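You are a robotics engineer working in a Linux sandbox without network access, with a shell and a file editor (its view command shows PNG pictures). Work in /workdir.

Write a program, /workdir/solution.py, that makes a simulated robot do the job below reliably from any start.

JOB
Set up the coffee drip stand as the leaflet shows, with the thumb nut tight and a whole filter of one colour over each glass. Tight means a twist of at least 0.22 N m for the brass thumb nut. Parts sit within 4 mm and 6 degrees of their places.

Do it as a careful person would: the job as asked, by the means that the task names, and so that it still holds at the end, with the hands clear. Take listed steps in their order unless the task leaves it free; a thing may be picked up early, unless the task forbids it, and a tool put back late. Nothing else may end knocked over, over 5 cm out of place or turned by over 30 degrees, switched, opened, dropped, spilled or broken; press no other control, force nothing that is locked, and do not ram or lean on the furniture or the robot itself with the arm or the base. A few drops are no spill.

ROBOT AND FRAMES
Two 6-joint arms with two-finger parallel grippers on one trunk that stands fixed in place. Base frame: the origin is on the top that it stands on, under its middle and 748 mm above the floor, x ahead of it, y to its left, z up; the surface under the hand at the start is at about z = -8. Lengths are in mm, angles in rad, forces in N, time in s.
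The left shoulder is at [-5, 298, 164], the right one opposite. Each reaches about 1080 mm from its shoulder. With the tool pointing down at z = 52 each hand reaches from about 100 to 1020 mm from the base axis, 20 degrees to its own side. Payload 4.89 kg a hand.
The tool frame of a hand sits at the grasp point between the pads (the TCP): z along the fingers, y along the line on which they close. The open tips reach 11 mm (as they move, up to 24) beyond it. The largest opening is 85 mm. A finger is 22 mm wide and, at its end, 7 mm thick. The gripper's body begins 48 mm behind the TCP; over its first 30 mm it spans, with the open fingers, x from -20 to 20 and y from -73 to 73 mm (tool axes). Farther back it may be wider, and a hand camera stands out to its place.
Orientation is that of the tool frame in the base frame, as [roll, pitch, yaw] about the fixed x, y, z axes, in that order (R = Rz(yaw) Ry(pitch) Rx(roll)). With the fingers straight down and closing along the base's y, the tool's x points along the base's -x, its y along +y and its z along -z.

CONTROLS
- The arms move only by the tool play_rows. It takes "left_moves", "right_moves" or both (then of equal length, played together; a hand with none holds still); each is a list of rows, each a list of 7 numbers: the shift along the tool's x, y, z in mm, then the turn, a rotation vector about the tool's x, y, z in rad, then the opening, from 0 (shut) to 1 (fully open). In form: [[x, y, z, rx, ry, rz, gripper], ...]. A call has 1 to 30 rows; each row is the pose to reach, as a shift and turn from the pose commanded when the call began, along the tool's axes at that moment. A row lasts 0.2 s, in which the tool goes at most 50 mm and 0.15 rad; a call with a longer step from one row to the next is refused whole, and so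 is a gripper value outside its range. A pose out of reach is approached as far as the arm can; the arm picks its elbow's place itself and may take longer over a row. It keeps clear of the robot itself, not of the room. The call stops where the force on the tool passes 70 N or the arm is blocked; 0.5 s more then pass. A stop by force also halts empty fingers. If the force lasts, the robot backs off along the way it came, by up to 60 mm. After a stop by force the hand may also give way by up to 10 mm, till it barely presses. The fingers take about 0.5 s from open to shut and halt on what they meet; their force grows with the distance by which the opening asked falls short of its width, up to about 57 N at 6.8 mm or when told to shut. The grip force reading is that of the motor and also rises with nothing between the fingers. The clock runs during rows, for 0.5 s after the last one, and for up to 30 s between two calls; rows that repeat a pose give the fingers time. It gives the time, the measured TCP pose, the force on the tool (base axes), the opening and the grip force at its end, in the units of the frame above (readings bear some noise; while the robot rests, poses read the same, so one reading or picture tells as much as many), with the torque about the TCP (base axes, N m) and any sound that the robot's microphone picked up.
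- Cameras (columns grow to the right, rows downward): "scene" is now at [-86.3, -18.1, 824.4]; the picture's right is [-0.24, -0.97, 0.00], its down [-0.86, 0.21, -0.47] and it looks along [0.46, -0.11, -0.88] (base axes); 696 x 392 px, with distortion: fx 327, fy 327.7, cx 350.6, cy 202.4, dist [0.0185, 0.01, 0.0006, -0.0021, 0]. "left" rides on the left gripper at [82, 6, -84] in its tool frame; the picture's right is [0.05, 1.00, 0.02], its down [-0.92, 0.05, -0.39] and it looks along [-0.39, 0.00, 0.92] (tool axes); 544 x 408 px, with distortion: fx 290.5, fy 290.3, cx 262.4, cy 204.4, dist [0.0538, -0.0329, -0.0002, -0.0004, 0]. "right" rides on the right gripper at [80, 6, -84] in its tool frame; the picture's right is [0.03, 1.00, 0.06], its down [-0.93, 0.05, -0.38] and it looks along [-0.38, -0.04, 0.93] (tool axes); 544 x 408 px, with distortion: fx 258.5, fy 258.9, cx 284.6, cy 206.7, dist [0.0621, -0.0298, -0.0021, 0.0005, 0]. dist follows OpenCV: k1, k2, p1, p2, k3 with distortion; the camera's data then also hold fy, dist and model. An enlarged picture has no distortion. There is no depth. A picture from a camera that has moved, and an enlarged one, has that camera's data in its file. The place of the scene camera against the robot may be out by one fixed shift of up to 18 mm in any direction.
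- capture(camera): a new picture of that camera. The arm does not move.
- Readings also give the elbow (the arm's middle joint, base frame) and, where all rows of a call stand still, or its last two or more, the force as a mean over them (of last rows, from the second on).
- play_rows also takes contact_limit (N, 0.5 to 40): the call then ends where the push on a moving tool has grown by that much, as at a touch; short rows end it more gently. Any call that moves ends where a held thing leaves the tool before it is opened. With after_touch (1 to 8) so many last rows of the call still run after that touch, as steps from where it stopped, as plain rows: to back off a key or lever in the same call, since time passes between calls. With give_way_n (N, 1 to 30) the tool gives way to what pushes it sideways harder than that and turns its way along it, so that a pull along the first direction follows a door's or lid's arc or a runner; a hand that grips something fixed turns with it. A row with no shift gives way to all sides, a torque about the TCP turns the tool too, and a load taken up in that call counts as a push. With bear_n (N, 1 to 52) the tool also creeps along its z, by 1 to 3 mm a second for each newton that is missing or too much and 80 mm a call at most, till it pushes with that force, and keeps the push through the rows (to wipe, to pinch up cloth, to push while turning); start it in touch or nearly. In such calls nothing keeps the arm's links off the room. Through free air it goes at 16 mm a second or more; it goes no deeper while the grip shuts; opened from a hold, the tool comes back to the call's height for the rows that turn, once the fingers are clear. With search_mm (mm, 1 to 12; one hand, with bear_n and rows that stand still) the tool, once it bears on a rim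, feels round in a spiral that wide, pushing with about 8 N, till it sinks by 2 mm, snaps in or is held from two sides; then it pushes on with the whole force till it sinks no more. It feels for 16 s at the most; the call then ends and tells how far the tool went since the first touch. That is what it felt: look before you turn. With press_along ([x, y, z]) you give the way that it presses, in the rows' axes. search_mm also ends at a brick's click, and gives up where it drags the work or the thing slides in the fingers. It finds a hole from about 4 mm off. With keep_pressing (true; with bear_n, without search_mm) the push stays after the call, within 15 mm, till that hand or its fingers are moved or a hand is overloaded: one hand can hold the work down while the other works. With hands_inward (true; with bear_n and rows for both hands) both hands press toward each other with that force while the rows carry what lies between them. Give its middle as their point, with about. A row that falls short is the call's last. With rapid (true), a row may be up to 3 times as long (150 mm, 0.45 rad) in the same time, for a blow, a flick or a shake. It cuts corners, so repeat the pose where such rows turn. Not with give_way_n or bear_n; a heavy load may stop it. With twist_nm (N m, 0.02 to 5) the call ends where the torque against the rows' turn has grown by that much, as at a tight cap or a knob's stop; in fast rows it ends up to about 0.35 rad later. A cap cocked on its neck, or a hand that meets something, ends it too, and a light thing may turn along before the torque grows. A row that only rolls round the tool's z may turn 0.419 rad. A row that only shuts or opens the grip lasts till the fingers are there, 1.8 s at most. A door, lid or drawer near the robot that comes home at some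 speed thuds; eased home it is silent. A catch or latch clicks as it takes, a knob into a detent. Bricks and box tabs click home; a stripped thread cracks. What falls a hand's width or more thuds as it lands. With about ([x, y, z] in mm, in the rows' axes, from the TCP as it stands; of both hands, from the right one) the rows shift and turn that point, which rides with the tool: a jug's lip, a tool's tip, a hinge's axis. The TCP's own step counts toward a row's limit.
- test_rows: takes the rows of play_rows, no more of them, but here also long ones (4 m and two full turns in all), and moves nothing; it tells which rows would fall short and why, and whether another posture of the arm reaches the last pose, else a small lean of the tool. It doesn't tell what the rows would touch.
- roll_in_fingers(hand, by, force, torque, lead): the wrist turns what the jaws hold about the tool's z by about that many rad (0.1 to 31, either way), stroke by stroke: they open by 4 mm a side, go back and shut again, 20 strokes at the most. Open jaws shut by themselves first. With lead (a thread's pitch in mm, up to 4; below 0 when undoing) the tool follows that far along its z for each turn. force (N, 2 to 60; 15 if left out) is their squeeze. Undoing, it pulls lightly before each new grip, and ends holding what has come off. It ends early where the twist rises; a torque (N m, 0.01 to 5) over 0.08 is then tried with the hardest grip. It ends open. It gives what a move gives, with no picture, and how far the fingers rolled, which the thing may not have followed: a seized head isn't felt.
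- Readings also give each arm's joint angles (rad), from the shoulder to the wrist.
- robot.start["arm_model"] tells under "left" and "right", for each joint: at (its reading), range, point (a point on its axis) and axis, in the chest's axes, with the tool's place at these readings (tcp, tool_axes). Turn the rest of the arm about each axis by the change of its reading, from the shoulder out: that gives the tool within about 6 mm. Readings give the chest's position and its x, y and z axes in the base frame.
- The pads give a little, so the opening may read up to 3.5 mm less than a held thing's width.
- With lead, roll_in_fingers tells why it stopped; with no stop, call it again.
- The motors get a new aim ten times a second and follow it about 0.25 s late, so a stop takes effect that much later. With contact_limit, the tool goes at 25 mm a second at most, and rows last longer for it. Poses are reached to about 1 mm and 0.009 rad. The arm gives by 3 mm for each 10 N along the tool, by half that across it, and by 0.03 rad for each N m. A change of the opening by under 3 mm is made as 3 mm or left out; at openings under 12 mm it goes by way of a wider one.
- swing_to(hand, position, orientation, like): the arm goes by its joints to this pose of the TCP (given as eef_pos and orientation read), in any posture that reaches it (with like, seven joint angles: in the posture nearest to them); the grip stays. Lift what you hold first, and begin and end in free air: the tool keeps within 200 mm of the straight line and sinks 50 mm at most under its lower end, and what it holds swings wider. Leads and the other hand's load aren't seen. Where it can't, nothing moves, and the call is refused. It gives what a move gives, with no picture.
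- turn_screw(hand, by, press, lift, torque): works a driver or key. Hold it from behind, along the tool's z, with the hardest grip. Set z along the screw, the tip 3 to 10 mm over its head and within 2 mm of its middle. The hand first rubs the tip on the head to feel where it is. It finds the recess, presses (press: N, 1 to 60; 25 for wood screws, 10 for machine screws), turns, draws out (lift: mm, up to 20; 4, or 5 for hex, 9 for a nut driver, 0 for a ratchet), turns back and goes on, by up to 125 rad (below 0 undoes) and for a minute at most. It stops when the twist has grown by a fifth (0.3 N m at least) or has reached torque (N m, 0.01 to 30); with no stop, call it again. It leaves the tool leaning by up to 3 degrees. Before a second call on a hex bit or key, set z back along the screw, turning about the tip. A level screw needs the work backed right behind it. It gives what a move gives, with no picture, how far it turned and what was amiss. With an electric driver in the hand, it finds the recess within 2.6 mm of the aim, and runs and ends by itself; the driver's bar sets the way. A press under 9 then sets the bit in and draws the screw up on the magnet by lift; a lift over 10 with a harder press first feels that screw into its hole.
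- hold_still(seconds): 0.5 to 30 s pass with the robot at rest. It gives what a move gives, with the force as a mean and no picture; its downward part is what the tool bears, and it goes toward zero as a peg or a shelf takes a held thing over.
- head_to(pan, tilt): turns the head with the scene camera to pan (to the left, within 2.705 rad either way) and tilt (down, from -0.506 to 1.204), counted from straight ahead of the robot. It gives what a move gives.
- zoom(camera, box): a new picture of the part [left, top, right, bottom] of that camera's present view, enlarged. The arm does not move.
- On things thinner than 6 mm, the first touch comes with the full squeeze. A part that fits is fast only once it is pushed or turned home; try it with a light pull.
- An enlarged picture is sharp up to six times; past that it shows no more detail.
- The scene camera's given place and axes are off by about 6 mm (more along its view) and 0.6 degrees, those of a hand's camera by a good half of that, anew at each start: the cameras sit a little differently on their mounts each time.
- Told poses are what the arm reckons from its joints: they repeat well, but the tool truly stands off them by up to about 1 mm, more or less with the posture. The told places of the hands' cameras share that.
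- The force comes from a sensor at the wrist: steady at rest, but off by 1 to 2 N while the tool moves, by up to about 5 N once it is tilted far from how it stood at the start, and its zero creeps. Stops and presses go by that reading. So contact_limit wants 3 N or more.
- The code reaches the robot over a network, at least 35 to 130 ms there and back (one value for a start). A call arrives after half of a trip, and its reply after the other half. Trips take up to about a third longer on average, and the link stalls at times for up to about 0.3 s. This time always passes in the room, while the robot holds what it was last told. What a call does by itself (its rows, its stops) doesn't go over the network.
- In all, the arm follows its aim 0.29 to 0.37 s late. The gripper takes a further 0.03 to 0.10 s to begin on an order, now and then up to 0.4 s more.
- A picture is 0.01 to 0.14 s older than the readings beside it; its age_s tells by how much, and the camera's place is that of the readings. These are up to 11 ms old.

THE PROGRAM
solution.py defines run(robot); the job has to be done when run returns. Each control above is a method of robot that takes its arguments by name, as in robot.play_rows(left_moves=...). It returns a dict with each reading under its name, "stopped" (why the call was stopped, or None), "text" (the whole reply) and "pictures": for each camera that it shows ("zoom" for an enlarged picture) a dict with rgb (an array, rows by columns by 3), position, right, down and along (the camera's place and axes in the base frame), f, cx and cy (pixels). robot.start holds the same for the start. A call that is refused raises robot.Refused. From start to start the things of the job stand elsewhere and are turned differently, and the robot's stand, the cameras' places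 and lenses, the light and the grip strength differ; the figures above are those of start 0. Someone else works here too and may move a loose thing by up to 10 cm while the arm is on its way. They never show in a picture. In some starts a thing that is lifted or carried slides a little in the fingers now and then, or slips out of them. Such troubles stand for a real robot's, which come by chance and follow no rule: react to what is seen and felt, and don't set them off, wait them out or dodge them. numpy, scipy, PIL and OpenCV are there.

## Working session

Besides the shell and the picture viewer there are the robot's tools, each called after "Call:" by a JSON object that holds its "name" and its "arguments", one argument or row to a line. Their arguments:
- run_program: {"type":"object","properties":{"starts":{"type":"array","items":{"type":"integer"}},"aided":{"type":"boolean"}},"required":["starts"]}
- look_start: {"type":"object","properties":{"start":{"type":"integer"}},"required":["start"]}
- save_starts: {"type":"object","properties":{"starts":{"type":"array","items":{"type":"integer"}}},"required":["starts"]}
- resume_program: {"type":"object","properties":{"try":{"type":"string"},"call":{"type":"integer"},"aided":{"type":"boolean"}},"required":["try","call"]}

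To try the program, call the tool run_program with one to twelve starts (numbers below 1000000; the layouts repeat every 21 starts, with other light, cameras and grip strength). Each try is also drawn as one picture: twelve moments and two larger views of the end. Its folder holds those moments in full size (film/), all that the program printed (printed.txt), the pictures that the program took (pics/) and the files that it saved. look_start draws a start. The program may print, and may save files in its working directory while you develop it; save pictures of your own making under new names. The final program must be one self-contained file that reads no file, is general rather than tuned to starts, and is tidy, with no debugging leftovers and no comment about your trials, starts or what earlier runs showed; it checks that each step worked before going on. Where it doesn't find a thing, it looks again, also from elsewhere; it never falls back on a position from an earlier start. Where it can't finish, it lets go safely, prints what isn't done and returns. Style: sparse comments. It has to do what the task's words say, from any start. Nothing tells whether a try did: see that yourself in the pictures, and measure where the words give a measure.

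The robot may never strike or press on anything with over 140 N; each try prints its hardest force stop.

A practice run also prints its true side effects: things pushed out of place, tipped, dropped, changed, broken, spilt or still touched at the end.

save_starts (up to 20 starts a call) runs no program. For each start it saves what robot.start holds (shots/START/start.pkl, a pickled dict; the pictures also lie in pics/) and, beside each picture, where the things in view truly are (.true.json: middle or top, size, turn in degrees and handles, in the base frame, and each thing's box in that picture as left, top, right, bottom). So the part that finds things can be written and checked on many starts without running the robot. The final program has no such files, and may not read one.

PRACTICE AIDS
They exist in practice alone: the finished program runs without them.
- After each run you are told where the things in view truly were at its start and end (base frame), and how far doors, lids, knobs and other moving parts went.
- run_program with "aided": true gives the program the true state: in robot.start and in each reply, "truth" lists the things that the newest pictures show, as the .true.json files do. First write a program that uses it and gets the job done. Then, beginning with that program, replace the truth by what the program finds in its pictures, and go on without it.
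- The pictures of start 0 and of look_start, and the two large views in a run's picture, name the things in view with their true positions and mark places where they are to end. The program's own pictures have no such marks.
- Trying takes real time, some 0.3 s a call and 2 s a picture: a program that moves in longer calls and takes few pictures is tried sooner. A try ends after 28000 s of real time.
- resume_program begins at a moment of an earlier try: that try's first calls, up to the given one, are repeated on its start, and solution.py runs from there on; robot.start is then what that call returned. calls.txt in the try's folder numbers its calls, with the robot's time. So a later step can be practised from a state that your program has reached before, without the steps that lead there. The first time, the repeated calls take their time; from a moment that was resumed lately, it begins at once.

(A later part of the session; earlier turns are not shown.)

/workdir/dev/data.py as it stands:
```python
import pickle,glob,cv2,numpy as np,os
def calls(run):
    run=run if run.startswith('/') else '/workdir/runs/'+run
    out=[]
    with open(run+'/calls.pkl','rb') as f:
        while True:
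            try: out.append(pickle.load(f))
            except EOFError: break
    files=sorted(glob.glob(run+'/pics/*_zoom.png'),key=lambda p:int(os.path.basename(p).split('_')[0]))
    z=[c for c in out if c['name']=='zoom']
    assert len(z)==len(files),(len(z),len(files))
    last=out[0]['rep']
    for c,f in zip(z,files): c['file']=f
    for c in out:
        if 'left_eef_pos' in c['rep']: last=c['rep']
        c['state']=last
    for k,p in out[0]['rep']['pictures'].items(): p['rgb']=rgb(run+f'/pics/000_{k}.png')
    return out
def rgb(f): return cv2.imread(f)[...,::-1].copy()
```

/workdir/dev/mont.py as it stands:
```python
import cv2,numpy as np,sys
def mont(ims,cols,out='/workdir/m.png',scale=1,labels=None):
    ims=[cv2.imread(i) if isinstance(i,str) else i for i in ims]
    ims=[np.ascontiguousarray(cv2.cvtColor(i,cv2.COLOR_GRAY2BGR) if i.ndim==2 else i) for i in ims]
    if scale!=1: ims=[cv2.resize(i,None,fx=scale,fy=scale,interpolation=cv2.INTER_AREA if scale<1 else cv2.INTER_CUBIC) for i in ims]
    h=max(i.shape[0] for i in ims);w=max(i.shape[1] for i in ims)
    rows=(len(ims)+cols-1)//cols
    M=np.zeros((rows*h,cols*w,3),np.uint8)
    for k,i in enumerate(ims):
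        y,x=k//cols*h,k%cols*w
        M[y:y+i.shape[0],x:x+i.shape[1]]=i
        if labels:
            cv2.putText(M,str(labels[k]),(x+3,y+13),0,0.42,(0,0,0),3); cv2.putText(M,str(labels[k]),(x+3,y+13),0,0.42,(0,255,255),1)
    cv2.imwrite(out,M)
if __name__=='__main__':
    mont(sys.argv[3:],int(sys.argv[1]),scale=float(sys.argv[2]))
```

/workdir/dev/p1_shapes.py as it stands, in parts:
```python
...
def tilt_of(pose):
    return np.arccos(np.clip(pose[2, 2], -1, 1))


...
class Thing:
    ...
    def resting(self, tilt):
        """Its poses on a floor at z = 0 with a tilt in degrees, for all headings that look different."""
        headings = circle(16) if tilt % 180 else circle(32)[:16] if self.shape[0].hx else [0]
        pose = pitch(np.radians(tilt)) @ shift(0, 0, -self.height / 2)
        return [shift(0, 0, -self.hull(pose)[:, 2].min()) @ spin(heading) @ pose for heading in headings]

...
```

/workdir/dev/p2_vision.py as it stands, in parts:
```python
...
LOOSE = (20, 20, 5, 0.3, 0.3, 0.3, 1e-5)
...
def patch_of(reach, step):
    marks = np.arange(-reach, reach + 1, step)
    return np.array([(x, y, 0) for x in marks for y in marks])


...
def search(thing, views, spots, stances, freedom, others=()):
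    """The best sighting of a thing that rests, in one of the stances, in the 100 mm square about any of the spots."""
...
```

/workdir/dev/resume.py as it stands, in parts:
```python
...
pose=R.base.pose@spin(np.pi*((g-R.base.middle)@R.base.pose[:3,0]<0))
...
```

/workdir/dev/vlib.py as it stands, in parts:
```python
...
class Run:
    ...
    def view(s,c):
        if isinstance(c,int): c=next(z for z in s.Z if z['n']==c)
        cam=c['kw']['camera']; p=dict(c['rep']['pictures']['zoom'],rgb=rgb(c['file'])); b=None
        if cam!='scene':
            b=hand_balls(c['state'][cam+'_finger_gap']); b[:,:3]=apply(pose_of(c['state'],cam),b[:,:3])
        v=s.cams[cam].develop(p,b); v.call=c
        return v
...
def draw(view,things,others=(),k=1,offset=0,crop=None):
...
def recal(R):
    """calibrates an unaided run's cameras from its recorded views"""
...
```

```bash
cd /workdir/dev; python3 summ.py 036
```

```text
== 036_start423 451 t=645.7 real=978 | cal ['0.73', '0.71'] strokes 7 tight 8 0.42 drops ['14.0', '14.0'] maxlean 0.20 | The drip stand is set up.
     find_parts green chamber 0.50 [ 193.8 -238.2   22.2] tilt 4
     find_parts red chamber 0.52 [298.7 624.8  21.5] tilt 2
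    132 wooden bridge: the fingers met something on their way
    140 inspect wooden bridge 0.00 LOW [260.9 181.4  -2. ] tilt 0 d [0. 0. 0.]
    140 inspect wooden bridge 0.15 LOW [132.6 106.6   1. ] tilt 3 d [-128.2  -74.8    2.9]
    140 inspect wooden bridge 0.00 LOW [260.9 181.4  -2. ] tilt 0 d [0. 0. 0.]
    171 measure_hold? brass nut 0.49 [386.9 178.2 162.5] tilt 0 d [-0.   0.2  0.1]
    171 t=251 brass nut #0   sits [0.5 0.  0.3] tilt 0.08
== 036_start426 459 t=698.7 real=1063 | cal ['0.67', '0.7'] strokes 8 tight 21 0.37 drops ['10.0', '12.0'] maxlean 0.60 | The drip stand is set up.
    137 t=231 wooden bridge #0 touches 10.9
== 036_start427 446 t=645.6 real=991 | cal ['0.66', '0.69'] strokes 9 tight 8 0.4 drops ['12.0', '12.0'] maxlean 0.33 | The drip stand is set up.
== 036_start433 482 t=710.6 real=1200 | cal ['0.75', '0.72'] strokes 8 tight 8 0.35 drops ['14.0', '30.0'] maxlean 1.80 | The drip stand is set up.
    132 t=212 wooden bridge #0   grip left lean 0.33 gap -1.2 sq 29.5 F [-1.6 -0.8  0.9] pinned 1
    156 pick? brass nut 0.00 LOW [232.1 667.3   5.4] tilt 1 d [0. 0. 0.]
    156 brass nut: it has moved
    165 pick? brass nut 0.00 LOW [232.1 667.5   5.5] tilt 1 d [0. 0. 0.]
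    165 brass nut: it has moved
    174 t=264 brass nut #2   sits [ 0.9 -0.2 -0.1] tilt 0.08
    301 pick? green chamber 0.00 LOW [ 212.7 -202.3   28.2] tilt 0 d [-2.6 -1.6  4.3]
    301 green chamber: it has moved
    312 inspect green chamber 0.00 LOW [ 216.8 -199.    24.1] tilt 0 d [1.5 1.8 0.1]
    389 red press: it has to be turned round first
== 036_start435 450 t=672.0 real=1045 | cal ['0.63', '0.65'] strokes 8 tight 7 0.35 drops ['14.0', '16.0'] maxlean 0.33 | The drip stand is set up.
    128 wooden bridge: the left arm did not get there: stopped in row 6 (left hand): the held thing left the tool; the commanded pose is n
    165 measure_hold? brass nut 0.47 [429.9 135.8 220.1] tilt 11 d [ 0.8 -0.2 -1.4]
    165 t=256 brass nut #0   sits [-0.3  0.6  0.1] tilt 0.08
    395 t=588 green lid #0   sits [1.7 1.5 1.8] tilt 0.02
== 036_start437 443 t=658.3 real=1056 | cal ['0.73', '0.75'] strokes 9 tight 8 0.41 drops ['10.0', '10.0'] maxlean 0.46 | The drip stand is set up.
     find_parts green chamber 0.50 [201.3 596.9  22.4] tilt 3
     find_parts red chamber 0.52 [ 194.4 -278.1   26.4] tilt 1
    286 inspect green chamber 0.06 LOW [206.1 603.5  22.6] tilt 0 d [4.7 6.6 0.2]
== 036_start438 334 t=560.6 real=938 | cal ['0.73', '0.75'] strokes 0 tight 0 0.0 drops [] maxlean 0.00 | Stopped, as the wooden bridge could not be fitted. Not done: wooden bridge, brass nut, green saucer, red saucer, green chamber, red chamber, green pre
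     find_parts red chamber 0.53 [260.3 645.   22.9] tilt 2
    132 wooden bridge: the right arm did not get there: stopped in row 11 (right hand): the held thing left the tool; the commanded pose i
    148 inspect wooden bridge 0.00 LOW [417.5 193.5  -1.8] tilt 0 d [0. 0. 0.]
    148 inspect wooden bridge 0.00 LOW [417.5 193.5  -1.8] tilt 0 d [0. 0. 0.]
    148 inspect wooden bridge 0.00 LOW [417.5 193.5  -1.8] tilt 0 d [0. 0. 0.]
    148 inspect wooden bridge 0.05 LOW [340.6  88.3   4.5] tilt 12 d [ -76.9 -105.2    6.2]
    148 inspect wooden bridge 0.01 LOW [415.  200.2  -1.7] tilt 0 d [-2.6  6.7  0.1]
    148 inspect wooden bridge 0.04 LOW [373.4  21.9  -0.2] tilt 9 d [ -44.1 -171.6    1.6]
    148 inspect wooden bridge 0.00 LOW [417.5 193.5  -1.8] tilt 0 d [0. 0. 0.]
    148 inspect wooden bridge 0.03 LOW [466.3   0.    2.8] tilt 5 d [  48.8 -193.5    4.6]
    148 wooden bridge: it is not where it was
    168 find_parts wooden bridge 0.05 LOW [367.7  22.6  10. ] tilt 10
    168 wooden bridge: it was not found
    210 find_parts wooden bridge 0.05 LOW [374.3  22.1   2. ] tilt 8
    210 wooden bridge: it was not found
    252 find_parts wooden bridge 0.04 LOW [345.5  78.    8.7] tilt 10
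    252 find_parts red chamber 0.52 [260.3 645.   22.4] tilt 2 d [ 0.1  0.8 -0.9]
    252 wooden bridge: it was not found
    291 find_parts wooden bridge 0.05 LOW [367.7  22.6  10. ] tilt 10
    291 wooden bridge: it was not found
== 036_start439 465 t=656.6 real=932 | cal ['0.66', '0.7', '0.74'] strokes 7 tight 8 0.38 drops ['12.0', '12.0'] maxlean 0.33 | The drip stand is set up.
    109 place? wooden base 0.51 [ 482.  -279.2   62.5] tilt 0 d [0.2 0.1 0.1]
== 036_start440 451 t=631.0 real=1028 | cal ['0.73', '0.71'] strokes 7 tight 20 0.37 drops ['14.0', '14.0'] maxlean 0.20 | The drip stand is set up.
    132 t=208 wooden bridge #0 touches 6.7
    288 t=413 green chamber #0   sits [ 2.   1.5 -3. ] tilt 0.15
== 036_start442 493 t=713.2 real=1099 | cal ['0.74', '0.69'] strokes 7 tight 7 0.38 drops ['12.0', '14.0'] maxlean 0.60 | The drip stand is set up.
    137 t=215 wooden bridge #0 touches 11.3
    334 far wall [-0.08936337  0.99599909] [ 4  0  0  0  0  0  0 48 51 51 51 51 51 51 51 51 50 51 48  0  0]
    334 room [-30. -26. -25. -23. -20. -19. -18. -18. -16. -16. -16. -14. -14. -11.
    334 -11. -11. -10.  -9.  -9.  -7.  -7.  -6.  -6.  -4.  -4.]
    334 brace [[   0.98    0.09   -0.2   379.7 ]
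    334 [   0.09   -1.     -0.01 -372.6 ]
    334 [  -0.2    -0.     -0.98   24.7 ]
    334 [   0.      0.      0.      1.  ]] 3.6
    334 push [ 330.  -674.    33.9] [-1.1 -8.5  2.3] 13.6 None
    334 push [ 330.5 -671.6   34.4] [ -2.8 -15.3   1.8] 13.9 None
    334 push [ 330.9 -669.2   35.9] [ -2.6 -21.8   2.1] 13.9 None
    334 push [ 331.9 -666.4   36.8] [ -4.  -29.3   2. ] 13.9 None
    334 push [ 332.5 -664.    37.7] [ -4.5 -36.6   2.4] 13.9 None
    334 push [ 333.  -662.    37.8] [ -5.2 -40.    3.3] 13.9 None
    334 push [ 333.1 -661.1   38.2] [ -5.1 -41.6   3.3] 13.9 None
    334 push [ 333.7 -660.2   38.2] [ -4.9 -41.9   2.5] 13.9 None
    334 push [ 334.  -658.9   39.3] [ -5.2 -44.1   3.1] 13.9 None
    334 push [ 334.2 -658.2   39. ] [ -5.  -45.1   3.4] 13.9 None
    334 push [ 334.3 -657.3   39. ] [ -5.7 -43.7   3.4] 13.9 None
    334 push [ 334.7 -656.4   38.9] [ -5.  -46.1   3.9] 13.9 None
    334 push [ 334.6 -655.6   38.5] [ -5.5 -43.5   3.4] 13.6 None
    334 push [ 335.2 -654.6   38.9] [ -5.4 -43.4   2.9] 13.6 None
    334 push [ 334.9 -653.9   38.3] [ -5.5 -43.4   3.7] 13.9 None
    334 push [ 335.4 -653.3   39.4] [ -5.9 -46.9   4.1] 13.9 None
    334 push [ 336.  -652.3   39.2] [ -4.5 -42.1   4.4] 13.9 None
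    334 push [ 336.2 -636.6   34.3] [-0.5 -0.5  1.7] 0.0 stopped in row 4 (right hand): the held thing left the tool; the commanded pose
    334 green press: it had to be worked loose first
    381 inspect green press 0.33 LOW [ 328.1 -668.     9.3] tilt 28 d [-1.3  7.9 -1.1]
== 036_start463 498 t=745.3 real=1099 | cal ['0.74', '0.74'] strokes 7 tight 6 0.43 drops ['14.0', '14.0'] maxlean 0.60 | The drip stand is set up.
    137 place? wooden base 0.54 [ 442.5 -185.2   64.5] tilt 0 d [ 1.4 -0.5  0.2]
    137 t=220 wooden bridge #0 touches 22.2
    137 t=220 wooden bridge #0 touches 23.7
    137 t=220 wooden bridge #0 touches 11.2
    339 far wall [-0.10030099  0.99495714] [ 0  0  0  0  0  0  0 47 50 50 50 50 50 50 50 50 50 50 48  0  0]
    339 room [-28. -26. -26. -25. -20. -19. -18. -18. -18. -17. -14. -14. -14. -14.
    339 -14. -10.  -8.  -8.  -8.  -8.  -8.  -8.  -7.  -6.  -5.]
    339 brace [[   0.99    0.1    -0.1   393.4 ]
    339 [   0.1    -1.     -0.01 -373.3 ]
    339 [  -0.1    -0.     -1.     23.5 ]
    339 [   0.      0.      0.      1.  ]] 3.5
    339 push [ 332.  -676.3   34.3] [-1.8 -6.1  0.5] 13.6 None
    339 push [ 332.4 -673.9   34.8] [ -2.7 -14.9   1. ] 13.6 None
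    339 push [ 332.8 -671.5   35.8] [ -3.8 -20.5   1.4] 14.1 None
    339 push [ 334.3 -668.9   37.4] [ -5.5 -28.6   1.9] 14.1 None
    339 push [ 334.7 -666.4   37.7] [ -6.5 -34.3   2.7] 14.1 None
    339 push [ 335.8 -664.4   38. ] [ -7.4 -37.9   2.3] 14.1 None
    339 push [ 335.5 -663.1   38.4] [ -7.5 -40.4   2.2] 14.1 None
    339 push [ 335.7 -661.9   38.6] [ -7.7 -42.6   2.6] 14.1 None
    339 push [ 336.2 -661.    38.1] [ -7.6 -42.5   2.6] 14.1 None
    339 push [ 336.7 -659.9   38.7] [ -7.5 -43.4   2.6] 14.1 None
    339 push [ 336.7 -658.9   38.8] [ -7.6 -44.1   2. ] 14.1 None
    339 push [ 337.1 -658.3   38.3] [ -7.9 -43.2   2.5] 14.1 None
    339 push [ 336.4 -656.9   39.3] [ -7.9 -44.6   2.5] 14.1 None
    339 push [ 337.2 -656.1   38.8] [ -8.2 -43.6   2.3] 14.1 None
    339 push [ 337.  -655.7   38.5] [ -7.4 -44.3   2. ] 14.4 None
    339 push [ 337.6 -654.9   38.7] [ -8.2 -48.1   3.6] 14.4 None
    339 push [ 337.8 -654.4   38.9] [ -6.5 -41.7   3.9] 13.6 None
    339 push [ 338.2 -652.4   38.4] [ -4.  -41.3   4.1] 13.1 None
    339 push [ 338.7 -639.2   33.9] [-0.2 -0.4  0.5] 0.0 stopped in row 1 (right hand): the held thing left the tool; the commanded pose
    339 green press: it had to be worked loose first
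```

View /workdir/runs/036_start438/film.png

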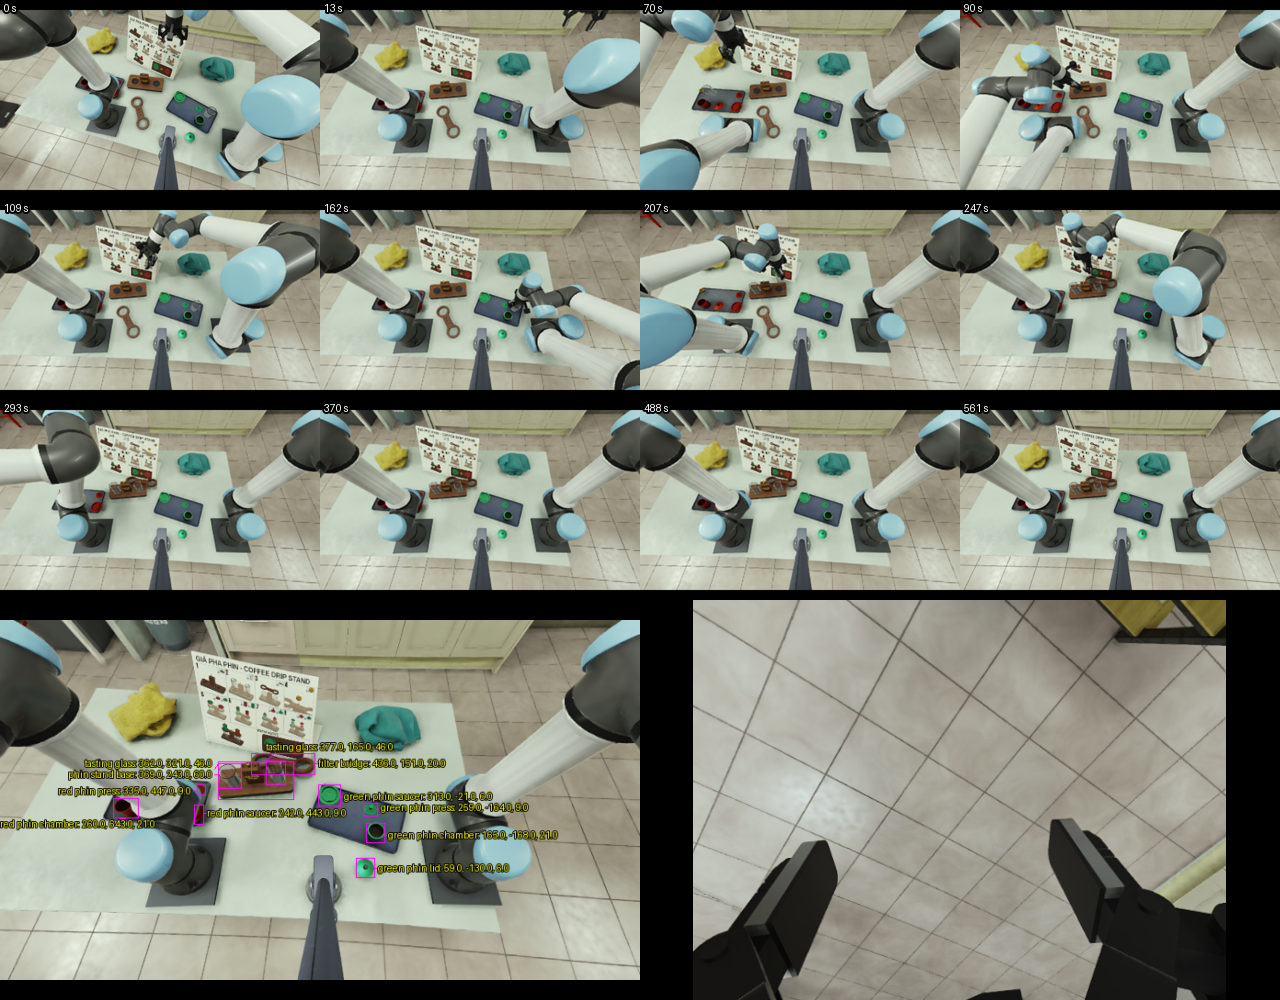

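```bash
cd /workdir/dev && sed -n '132,168p' ../runs/036_start438/log.txt | cut -c1-330; grep -h "left the tool" ../runs/0{1,2,3}*/log.txt | grep -v push_loose | cut -c1-400
```

```text
132 t=216.4 real=495 zoom view<look<inspect<confirm [clear glass] {'camera': 'left', 'box': [210, 85, 311, 188]} 
133 t=216.4 real=495 test_rows can_follow<travel<go_view<inspect [wooden bridge] {'left_moves': 7} 
134 t=219.1 real=497 play_rows send<play<travel<go_view [wooden bridge] {'left_moves': 7} [177.7, 189.5, 151.9] gap 85.2 sq 0.2 F[0.5, -0.7, -1.0] T[0.12, 0.06, 0.0] 
135 t=219.1 real=498 zoom view<look<inspect<pick [wooden bridge] {'camera': 'left', 'box': [103, 56, 404, 209]} 
136 t=219.1 real=498 test_rows can_follow<travel<park<use [wooden bridge] {'left_moves': 24} 
137 t=225.9 real=503 play_rows send<play<travel<park [wooden bridge] {'left_moves': 24} [224.0, 913.4, 339.5] gap 85.2 sq 0.1 F[-0.3, -0.6, 0.6] T[0.08, -0.04, 0.01] 
138 t=225.9 real=503 test_rows can_follow<travel<pick<install [wooden bridge] {'right_moves': 30} 
139 t=232.9 real=508 play_rows send<play<travel<pick [wooden bridge] {'right_moves': 30} [407.8, 102.7, 296.8] gap 60.0 sq 0.0 F[0.9, 0.1, 0.4] T[0.0, 0.11, 0.01] 
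140 t=236.0 real=510 play_rows send<play<travel<pick [wooden bridge] {'right_moves': 12} [143.0, 224.1, 81.0] gap 60.0 sq 0.1 F[0.7, 0.5, 0.1] T[-0.06, 0.09, 0.02] 
141 t=236.0 real=511 zoom view<look<pick<install [wooden bridge] {'camera': 'right', 'box': [133, 0, 335, 337]} 
142 t=240.1 real=514 play_rows send<play<line<pick [wooden bridge] {'right_moves': 15, 'contact_limit': 6} [143.6, 223.4, 15.1] gap 60.0 sq 0.1 F[0.5, 0.8, 0.2] T[-0.12, 0.05, -0.01] 
143 t=240.1 real=515 zoom view<look<is_still_there<pick [wooden bridge] {'camera': 'right', 'box': [50, 0, 387, 408]} 
144 t=241.4 real=516 play_rows send<open_to<pick<install [wooden bridge] {'right_moves': 1} [143.6, 223.4, 15.1] gap 44.4 sq 17.5 F[0.8, 1.2, 0.8] T[-0.28, 0.24, -0.01] 
145 t=243.7 real=518 play_rows send<play<line<rise [wooden bridge] {'right_moves': 8} [143.7, 223.7, 115.9] gap 44.4 sq 18.0 F[0.4, 0.4, -0.7] T[-0.05, 0.06, 0.0] 
146 t=243.7 real=521 test_rows can_follow<travel<go_view<place [wooden bridge] {'right_moves': 12} 
147 t=247.4 real=524 play_rows send<play<travel<go_view [wooden bridge] {'right_moves': 12} [417.7, 193.6, 195.3] gap 39.6 sq 0.0 F[0.9, 0.5, 0.0] T[-0.06, 0.1, 0.01] {'stopped': 'stopped in row 11 (right hand): the held thing left the tool; the commanded pose is now the measured one'}
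148 t=249.1 real=526 play_rows send<play<line<rise [wooden bridge] {'right_moves': 5} [417.4, 193.7, 265.1] gap 39.6 sq 0.0 F[0.1, 0.5, -0.4] T[-0.06, 0.02, 0.0] 
149 t=249.1 real=526 test_rows can_follow<travel<park<use [wooden bridge] {'right_moves': 30} 
150 t=256.2 real=531 play_rows send<play<travel<park [wooden bridge] {'right_moves': 30} [177.3, -769.8, 339.6] gap 85.2 sq 0.0 F[0.3, 0.3, -0.7] T[-0.05, 0.04, 0.02] 
151 t=257.7 real=532 play_rows send<play<travel<park [wooden bridge] {'right_moves': 4} [224.3, -913.5, 339.6] gap 85.2 sq 0.1 F[0.5, 0.4, -0.8] T[-0.07, 0.07, 0.02] 
152 t=257.7 real=532 test_rows can_follow<travel<go_view<inspect [wooden bridge] {'left_moves': 23} 
153 t=264.0 real=537 play_rows send<play<travel<go_view [wooden bridge] {'left_moves': 23} [458.1, 170.2, 153.5] gap 85.2 sq 0.0 F[-0.7, -0.5, -1.1] T[0.06, -0.09, 0.0] 
154 t=264.0 real=538 zoom view<look<inspect<pick [wooden bridge] {'camera': 'left', 'box': [131, 14, 400, 244]} 
155 t=264.0 real=539 zoom view<look<inspect<pick [wooden bridge] {'camera': 'left', 'box': [0, 0, 544, 408]} 
156 t=264.0 real=541 test_rows can_follow<travel<go_view<inspect [wooden bridge] {'left_moves': 5} 
157 t=267.7 real=543 play_rows send<play<travel<go_view [wooden bridge] {'left_moves': 5} [514.6, 138.2, 315.1] gap 85.2 sq 0.1 F[-1.3, -1.2, -2.0] T[0.19, -0.09, -0.08] 
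158 t=267.7 real=543 zoom view<look<inspect<pick [wooden bridge] {'camera': 'left', 'box': [178, 66, 342, 207]} 
159 t=267.7 real=544 zoom view<look<inspect<pick [wooden bridge] {'camera': 'left', 'box': [0, 0, 544, 408]} 
160 t=267.7 real=548 test_rows can_follow<travel<go_view<inspect [wooden bridge] {'left_moves': 6} 
161 t=273.2 real=550 play_rows send<play<travel<go_view [wooden bridge] {'left_moves': 6} [350.4, 211.5, 327.5] gap 85.2 sq 0.1 F[1.0, 0.7, 0.9] T[-0.1, 0.15, -0.03] 
162 t=273.2 real=550 zoom view<look<inspect<pick [wooden bridge] {'camera': 'left', 'box': [174, 80, 351, 192]} 
163 t=273.2 real=552 zoom view<look<inspect<pick [wooden bridge] {'camera': 'left', 'box': [0, 0, 544, 408]} 
164 t=273.2 real=555 test_rows can_follow<travel<go_view<inspect [wooden bridge] {'left_moves': 4} 
165 t=277.9 real=557 play_rows send<play<travel<go_view [wooden bridge] {'left_moves': 4} [447.3, 185.5, 333.0] gap 85.2 sq 0.2 F[-1.5, -0.3, -0.3] T[0.03, -0.2, 0.0] 
166 t=277.9 real=557 zoom view<look<inspect<pick [wooden bridge] {'camera': 'left', 'box': [172, 77, 349, 194]} 
167 t=277.9 real=558 zoom view<look<inspect<pick [wooden bridge] {'camera': 'left', 'box': [0, 0, 544, 408]} 
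168 t=281.7 real=562 play_rows send<play<line<rise [wooden bridge] {'left_moves': 2} [447.0, 185.6, 340.5] gap 85.2 sq 0.1 F[-0.9, 0.0, -1.3] T[-0.01, -0.11, 0.0] 
311 t=487.0 real=514 play_rows play<pick [pick red press] {'left_moves': 6} [458.7, 546.8, 64.4] gap 9.3 sq 0.0 F[0.1, -0.7, -0.3] T[0.12, -0.01, 0.01] {'stopped': 'stopped in row 3 (left hand): the held thing left the tool; the commanded pose is now the measured one'}
207 t=375.6 real=401 play_rows play<open_to<pick [pick green saucer] {'right_moves': 1} [334.4, -288.2, 33.3] gap 50.0 sq 0.2 F[-0.3, -0.4, 0.4] T[0.05, -0.04, 0.0] {'stopped': 'stopped in row 1 (right hand): the held thing left the tool; the commanded pose is now the measured one'}
142 t=231.2 real=233 play_rows screw [screw] {'left_moves': 16, 'bear_n': 4, 'twist_nm': 0.15} [403.6, 68.2, 153.1] gap 30.0 sq 23.6 F[-2.3, 2.2, -0.4] T[-0.06, 0.04, 0.0] {'stopped': 'stopped in row 15 (left hand): the held thing left the tool; the commanded pose is now the measured one'}
101 t=151.4 real=137 play_rows play<pick [pick wooden bridge] {'right_moves': 6} [248.8, -195.3, 76.3] gap 37.4 sq 0.0 F[0.4, -1.0, -0.2] T[0.14, 0.05, 0.01] {'stopped': 'stopped in row 6 (right hand): the held thing left the tool; the commanded pose is now the measured one'}
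380 t=555.5 real=972 play_rows send<play<travel<go_view [green press] {'right_moves': 5} [473.7, -128.4, 365.0] gap 7.7 sq 0.1 F[0.3, 0.7, -0.2] T[-0.1, 0.04, 0.01] {'stopped': 'stopped in row 5 (right hand): the held thing left the tool; the commanded pose is now the measured one'}
169 t=260.2 real=573 play_rows send<play<line<rise [brass nut] {'left_moves': 8} [416.6, 630.3, 107.3] gap 24.8 sq 0.1 F[0.4, 0.0, 0.2] T[0.01, 0.04, 0.0] {'stopped': 'stopped in row 7 (left hand): the held thing left the tool; the commanded pose is now the measured one'}
95 t=609.5 real=146 play_rows send<experiment<_run [] {'right_moves': 4} [326.6, -637.9, 35.8] gap 0.0 sq 68.3 F[0.4, 0.1, 0.2] T[-0.02, 0.07, 0.0] {'stopped': 'stopped in row 2 (right hand): the held thing left the tool; the commanded pose is now the measured one'}
141 t=228.0 real=502 play_rows send<play<line<rise [wooden bridge] {'left_moves': 8} [207.2, 153.3, 95.2] gap 43.9 sq 0.0 F[0.5, 0.3, -0.3] T[-0.05, 0.08, -0.05] {'stopped': 'stopped in row 6 (left hand): the held thing left the tool; the commanded pose is now the measured one'}
147 t=247.4 real=524 play_rows send<play<travel<go_view [wooden bridge] {'right_moves': 12} [417.7, 193.6, 195.3] gap 39.6 sq 0.0 F[0.9, 0.5, 0.0] T[-0.06, 0.1, 0.01] {'stopped': 'stopped in row 11 (right hand): the held thing left the tool; the commanded pose is now the measured one'}
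```

```bash
cd /workdir/dev && cat > t_e.py <<'E'
from vlib import *
R=Run('036_start438'); recal(R)
ims=[];labs=[]
for c in R.Z:
    if 132<c['n']<168 and c['kw']['box'][2]-c['kw']['box'][0]>540: ims.append(cv2.resize(cv2.imread(c['file']),(640,480))); labs.append(c['n'])
mont(ims,2,labels=labs)
E
python3 t_e.py
```

```text
(no output)
```

View /workdir/m.png

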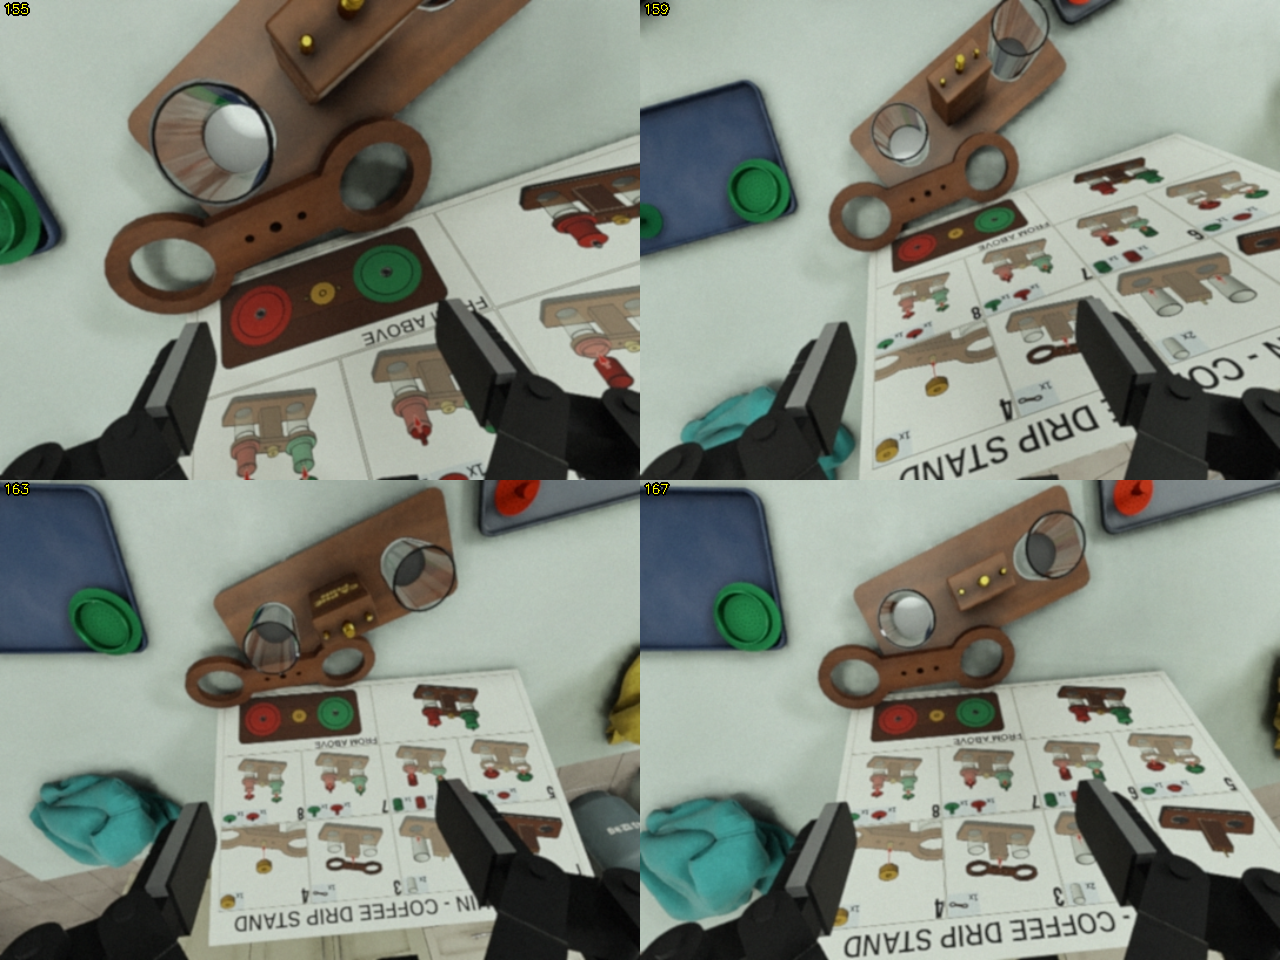

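```bash
cd /workdir/dev && sed -n '/brass nut #0/,/touch/p;/green chamber #0/,/touch/p' ../runs/036_start433/out.txt; sed -n '/green chamber #0/,/touch/p' ../runs/036_start437/out.txt;  sed -n '/green chamber #0/,/red chamber #0/p' ../runs/036_start440/out.txt; cat > t_e.py <<'E'
from vlib import *
ims=[];labs=[]
for name,rng in (('036_start433',[*range(157,183),*range(302,325)]),('036_start437',range(287,296)),('036_start440',range(305,320))):
    R=Run(name)
    for c in R.Z:
        if c['n'] in rng and (name[-3:]!='440' or 'confirm' in c['stack']): ims.append(cv2.resize(cv2.imread(c['file']),(256,192))); labs.append(f"{name[-3:]} {c['n']} {c['stack'][2]}")
mont(ims,6,labels=labs)
E
python3 t_e.py
```

```text
156 t=243 brass nut #0
  inspect brass nut 0.94 [232.  667.3   5.5] tilt 2 d [ 0.9 -2.6 -2. ]
  pick brass nut 0.94 [232.1 667.3   5.4] tilt 1 d [ 0.1  0.  -0. ]
  pick? brass nut 0.00 LOW [232.1 667.3   5.4] tilt 1 d [0. 0. 0.]
brass nut: it has moved
165 t=255 brass nut #1
  inspect brass nut 0.94 [232.2 667.5   5.5] tilt 2 d [0.  0.1 0. ]
  pick brass nut 0.93 [232.1 667.5   5.5] tilt 1 d [-0.1  0.1  0. ]
  pick? brass nut 0.00 LOW [232.1 667.5   5.5] tilt 1 d [0. 0. 0.]
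brass nut: it has moved
174 t=264 brass nut #2
  inspect brass nut 0.94 [232.3 667.6   5.5] tilt 2 d [ 0.2  0.1 -0. ]
  pick brass nut 0.91 [232.  667.5   5.8] tilt 1 d [-0.3 -0.1  0.3]
  pick? brass nut 0.84 [231.9 667.1   5.7] tilt 1 d [-0.1 -0.4 -0. ]
  grip left lean 0.33 gap 0.9 sq 52.3 F [ 0.1 -0.9 -0.3] pinned 0
  measure_hold? brass nut 0.89 [398.4 176.9 207.2] tilt 19 d [-0.2  0.3 -0.4]
  place? wooden bridge 0.80 [390.9 225.5 115.8] tilt 0 d [ 0.2  0.4 -0.1]
  measure_hold? brass nut 0.85 [391.5 226.4 164.1] tilt 0 d [-0.2 -0.2  0.6]
  touch True -1.1 drop 0.0 at [0.7 0. ]
301 t=453 green chamber #0
  inspect green chamber 0.92 [ 215.  -201.    24.4] tilt 0 d [0.3 0.6 1.2]
  pick green chamber 0.84 [ 215.3 -200.8   23.9] tilt 0 d [ 0.3  0.2 -0.5]
  pick? green chamber 0.00 LOW [ 212.7 -202.3   28.2] tilt 0 d [-2.6 -1.6  4.3]
green chamber: it has moved
312 t=473 green chamber #1
  inspect green chamber 0.00 LOW [ 216.8 -199.    24.1] tilt 0 d [1.5 1.8 0.1]
  inspect green chamber 0.89 [ 268.9 -144.3   23.5] tilt 0 d [53.6 56.5 -0.4]
  inspect green chamber 0.95 [ 268.8 -145.    24.5] tilt 1 d [-0.1 -0.8  1. ]
  pick green chamber 0.83 [ 268.6 -145.    24.1] tilt 0 d [-0.2  0.  -0.4]
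  pick? green chamber 0.72 [ 268.5 -144.3   23.3] tilt 0 d [-0.1  0.7 -0.8]
  grip right lean 0.00 gap -0.9 sq 36.1 F [-0.8 -0.1  0.3] pinned 0
  measure_hold? green chamber 0.75 [378.3 328.5 240.8] tilt 1 d [-0.7  0.5 -0.8]
  place? green saucer 0.85 [403.7 304.6 124.7] tilt 0 d [ 0.3  0.3 -0.2]
  measure_hold? green chamber 0.72 [404.1 303.9 179.8] tilt 0 d [-0.2 -0.3 -0. ]
  touch True -0.4 drop 0.0 at [0.5 0.2]
286 t=443 green chamber #0
  inspect green chamber 0.06 LOW [206.1 603.5  22.6] tilt 0 d [4.7 6.6 0.2]
  inspect green chamber 0.80 [215.5 611.   26.3] tilt 1 d [14.1 14.   3.9]
  inspect green chamber 0.77 [215.4 610.8  27.4] tilt 1 d [-0.1 -0.2  1.1]
  pick green chamber 0.77 [215.3 610.7  27.1] tilt 0 d [-0.1 -0.1 -0.4]
  pick? green chamber 0.75 [215.3 610.7  26.5] tilt 0 d [-0.  -0.1 -0.6]
  grip left lean 0.00 gap -0.3 sq 27.8 F [ 0.1 -0.1  0.2] pinned 0
  measure_hold? green chamber 0.67 [483.9 216.4 231.2] tilt 1 d [ 0.8  0.1 -1.3]
  place? green saucer 0.86 [453.4 219.5 116.8] tilt 0 d [0.3 0.1 0. ]
  measure_hold? green chamber 0.65 [453.7 219.9 167.8] tilt 0 d [-0.4  0.1 -0.1]
  touch True -0.8 drop 0.0 at [-0.2 -0.3]
288 t=413 green chamber #0
  inspect green chamber 0.92 [  75.9 -146.7   22.3] tilt 1 d [0.9 2.4 4. ]
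  pick green chamber 0.86 [  75.8 -146.6   22.5] tilt 0 d [-0.2  0.2  0.2]
  pick? green chamber 0.79 [  75.7 -146.2   21.9] tilt 0 d [-0.1  0.4 -0.7]
  grip right lean 0.00 gap -0.1 sq 33.6 F [-0.3 -0.4  0.3] pinned 0
  measure_hold? green chamber 0.73 [387.3 142.  251.8] tilt 1 d [ 0.   0.1 -0.8]
  place? green saucer 0.85 [366.3 121.3 130.7] tilt 0 d [ 0.   1.1 -0. ]
  measure_hold? green chamber 0.75 [366.8 121.3 187.8] tilt 0 d [-0.4  0.1  0. ]
  touch True -0.2 drop 0.0 at [0.1 0.2]
  inspect green chamber 0.55 [368.2 122.8 153.4] tilt 9 d [ 2.   1.5 -3. ]
  sits [ 2.   1.5 -3. ] tilt 0.15
  inspect green chamber 0.85 [366.2 121.2 156.3] tilt 0 d [-2.  -1.6  3. ]
  confirm? green saucer 0.89 [366.2 121.6 130.8] tilt 0 d [-0.1  0.3  0. ]
  sits [ 0.1 -0.4 -0.1] tilt 0.00
317 t=451 red chamber #0
```

View /workdir/m.png

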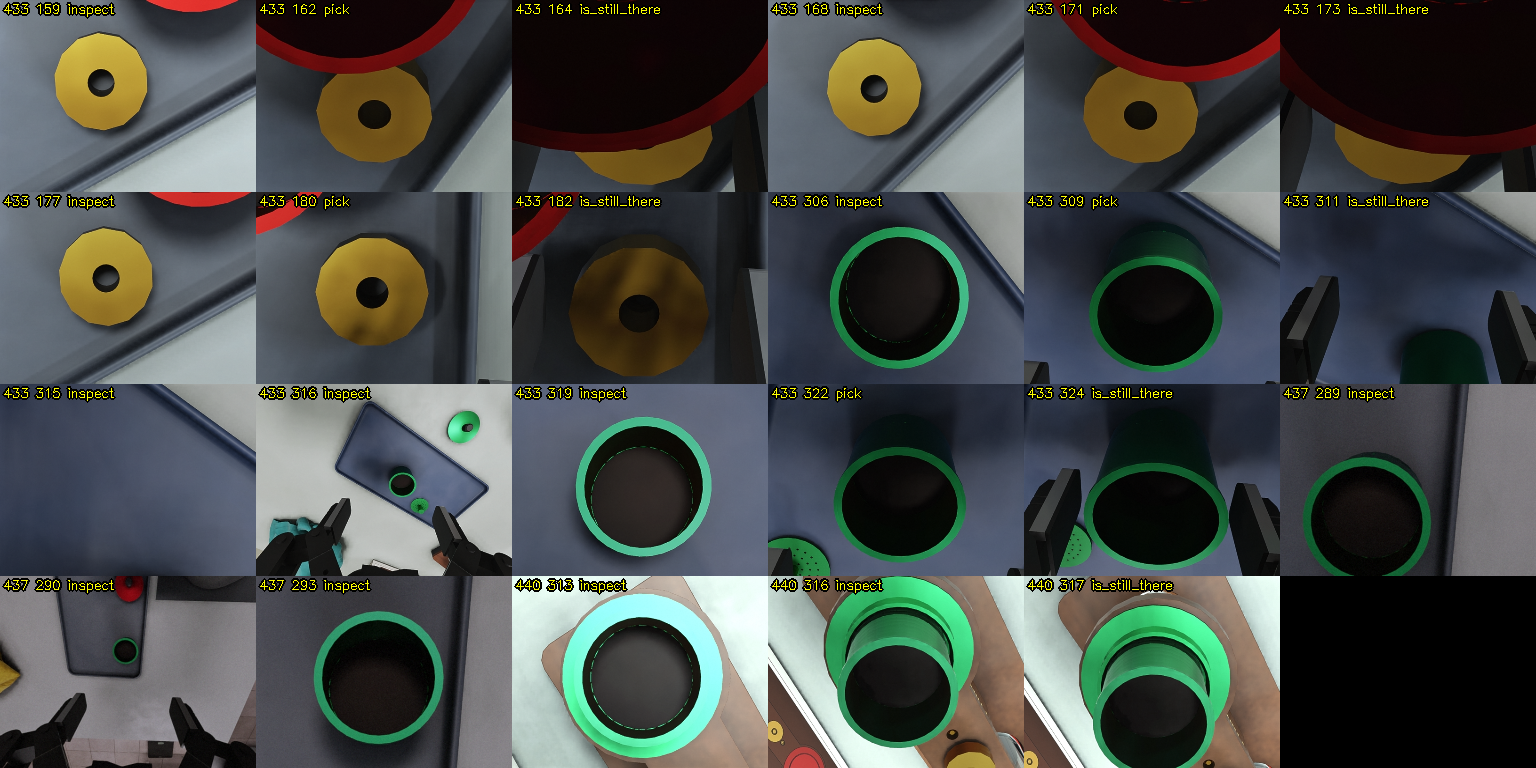

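```bash
cd /workdir/dev && cat resume.py; grep leaflet ../runs/036_start438/out.txt; cat > t_e.py <<'E'
from vlib import *
R=Run('036_start438'); recal(R)
ims=[];labs=[]
t=Thing('bridge','wooden',None,R.scale); table=R.base.pose[2,3]
for n in (155,159,163,167):
    v=R.view(n)
    for h in (3,14,25,40):
        t0=time.time()
        s,f=search(t,[v],np.array([417,193,table+h])+patch_of(150,100),t.resting(0),LOOSE,[R.base])
        print(n,h,round(s,2),f.pose is not None and (f.middle,np.degrees(tilt_of(f.pose)).round()),round(time.time()-t0,1))
        if h==25 and f.pose is not None: ims.append(draw(v,[f],crop=400)); labs.append(n)
mont(ims,4,labels=labs)
E
python3 t_e.py
```

```text
"""resume.py RUN NDONE [NSTOP]: builds a dev solution that continues RUN with the first NDONE parts seated"""
from vlib import *
import re,base64,subprocess
exec(open('p4_job.py').read())
R=Run(sys.argv[1]); recal(R); n=int(sys.argv[2]); stop=int(sys.argv[3]) if len(sys.argv)>3 else 12
out=open(f'/workdir/runs/{R.name}/out.txt').read()
st=dict(R.start); st['pictures']={k:dict(p,rgb=p['rgb'].shape) for k,p in st['pictures'].items()}
g=np.array(re.findall(r'  inspect (?:clear glass|green saucer) \S+ \[(.*?)\].*\n  sits',out)[0 if n<5 else -1].split(),float)
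pose=R.base.pose@spin(np.pi*((g-R.base.middle)@R.base.pose[:3,0]<0))
leaf=np.array(re.search(r'leaflet \S+ \S+ \[(.*)\]',out).group(1).split(),float)
S=dict(start=st,base=pose.tolist(),scale=float(R.scale),leaf=leaf.tolist(),lh=float(os.environ.get('LH',0)),cal={c:R.cams[c].correction.tolist() for c in ('left','right')})
subprocess.run(['./build.sh','dev'])
open('../solution.py','a').write(f'''
def _run(robot):
    import base64
    S=_pk.loads(base64.b64decode({base64.b64encode(pickle.dumps(S))!r}))
    for p in S['start']['pictures'].values(): p['rgb']=np.zeros(p['rgb'])
    robot.start=S['start']; job=Job(robot); now=robot.hold_still(seconds=.5)
    for a in job.arms: a.read(now); a.opening=min(a.gap,85); a.calibrated=True; a.camera.correction=np.array(S['cal'][a.side])
    job.arm=min(job.arms,key=lambda arm: arm.sign*arm.pose[1,3])
    job.scene=Camera(robot,'scene',robot.capture(camera='scene')['pictures']['scene'],np.eye(4))
    job.base.pose=np.array(S['base']); job.fixtures.append(Thing('leaflet',pose=shift(*S['leaf'],0)@spin(S['lh'])))
    for p in (job.base,*job.parts): p.scale=S['scale']
    for p in job.parts[:{n}]: p.pose=shift(0,0,-THREAD*(p.kind=='nut'))@p.seat; p.seated=True
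    try:
        for p in job.parts[{n}:{stop}]: job.install(p)
        print('done')
    except Trouble as e: print('stopped',e)
    finally: job.withdraw()
''')
leaflet 0.96 1.0 [480. 251.]
155 3 0.11 (array([473.15, 108.76,  -0.3 ]), np.float64(3.0)) 1.6
155 14 0.16 (array([452.26,   0.75,  17.66]), np.float64(19.0)) 1.7
155 25 0.21 (array([435.99, 150.97,  18.5 ]), np.float64(7.0)) 1.5
155 40 0.15 (array([435.32, 156.14,  35.17]), np.float64(4.0)) 1.4
159 3 0.24 (array([461.43, 139.04,   5.83]), np.float64(9.0)) 2.2
159 14 0.73 (array([436.05, 151.46,  15.33]), np.float64(11.0)) 2.1
159 25 0.72 (array([436.18, 151.63,  16.55]), np.float64(12.0)) 2.2
159 40 0.44 (array([438.7 , 152.14,  28.46]), np.float64(4.0)) 2.0
163 3 0.14 (array([482.22, 130.82,   5.31]), np.float64(2.0)) 2.1
163 14 0.45 (array([438.32, 152.71,  15.62]), np.float64(13.0)) 2.1
163 25 0.37 (array([436.64, 152.78,  20.02]), np.float64(11.0)) 2.1
163 40 0.22 (array([425.45, 159.76,  37.84]), np.float64(11.0)) 1.9
167 3 0.48 (array([436.05, 151.42,  13.87]), np.float64(11.0)) 2.1
167 14 0.63 (array([435.99, 151.11,  16.39]), np.float64(13.0)) 2.0
167 25 0.8 (array([436.86, 152.08,  18.11]), np.float64(19.0)) 2.0
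167 40 0.52 (array([436.43, 153.72,  31.92]), np.float64(15.0)) 1.8
```

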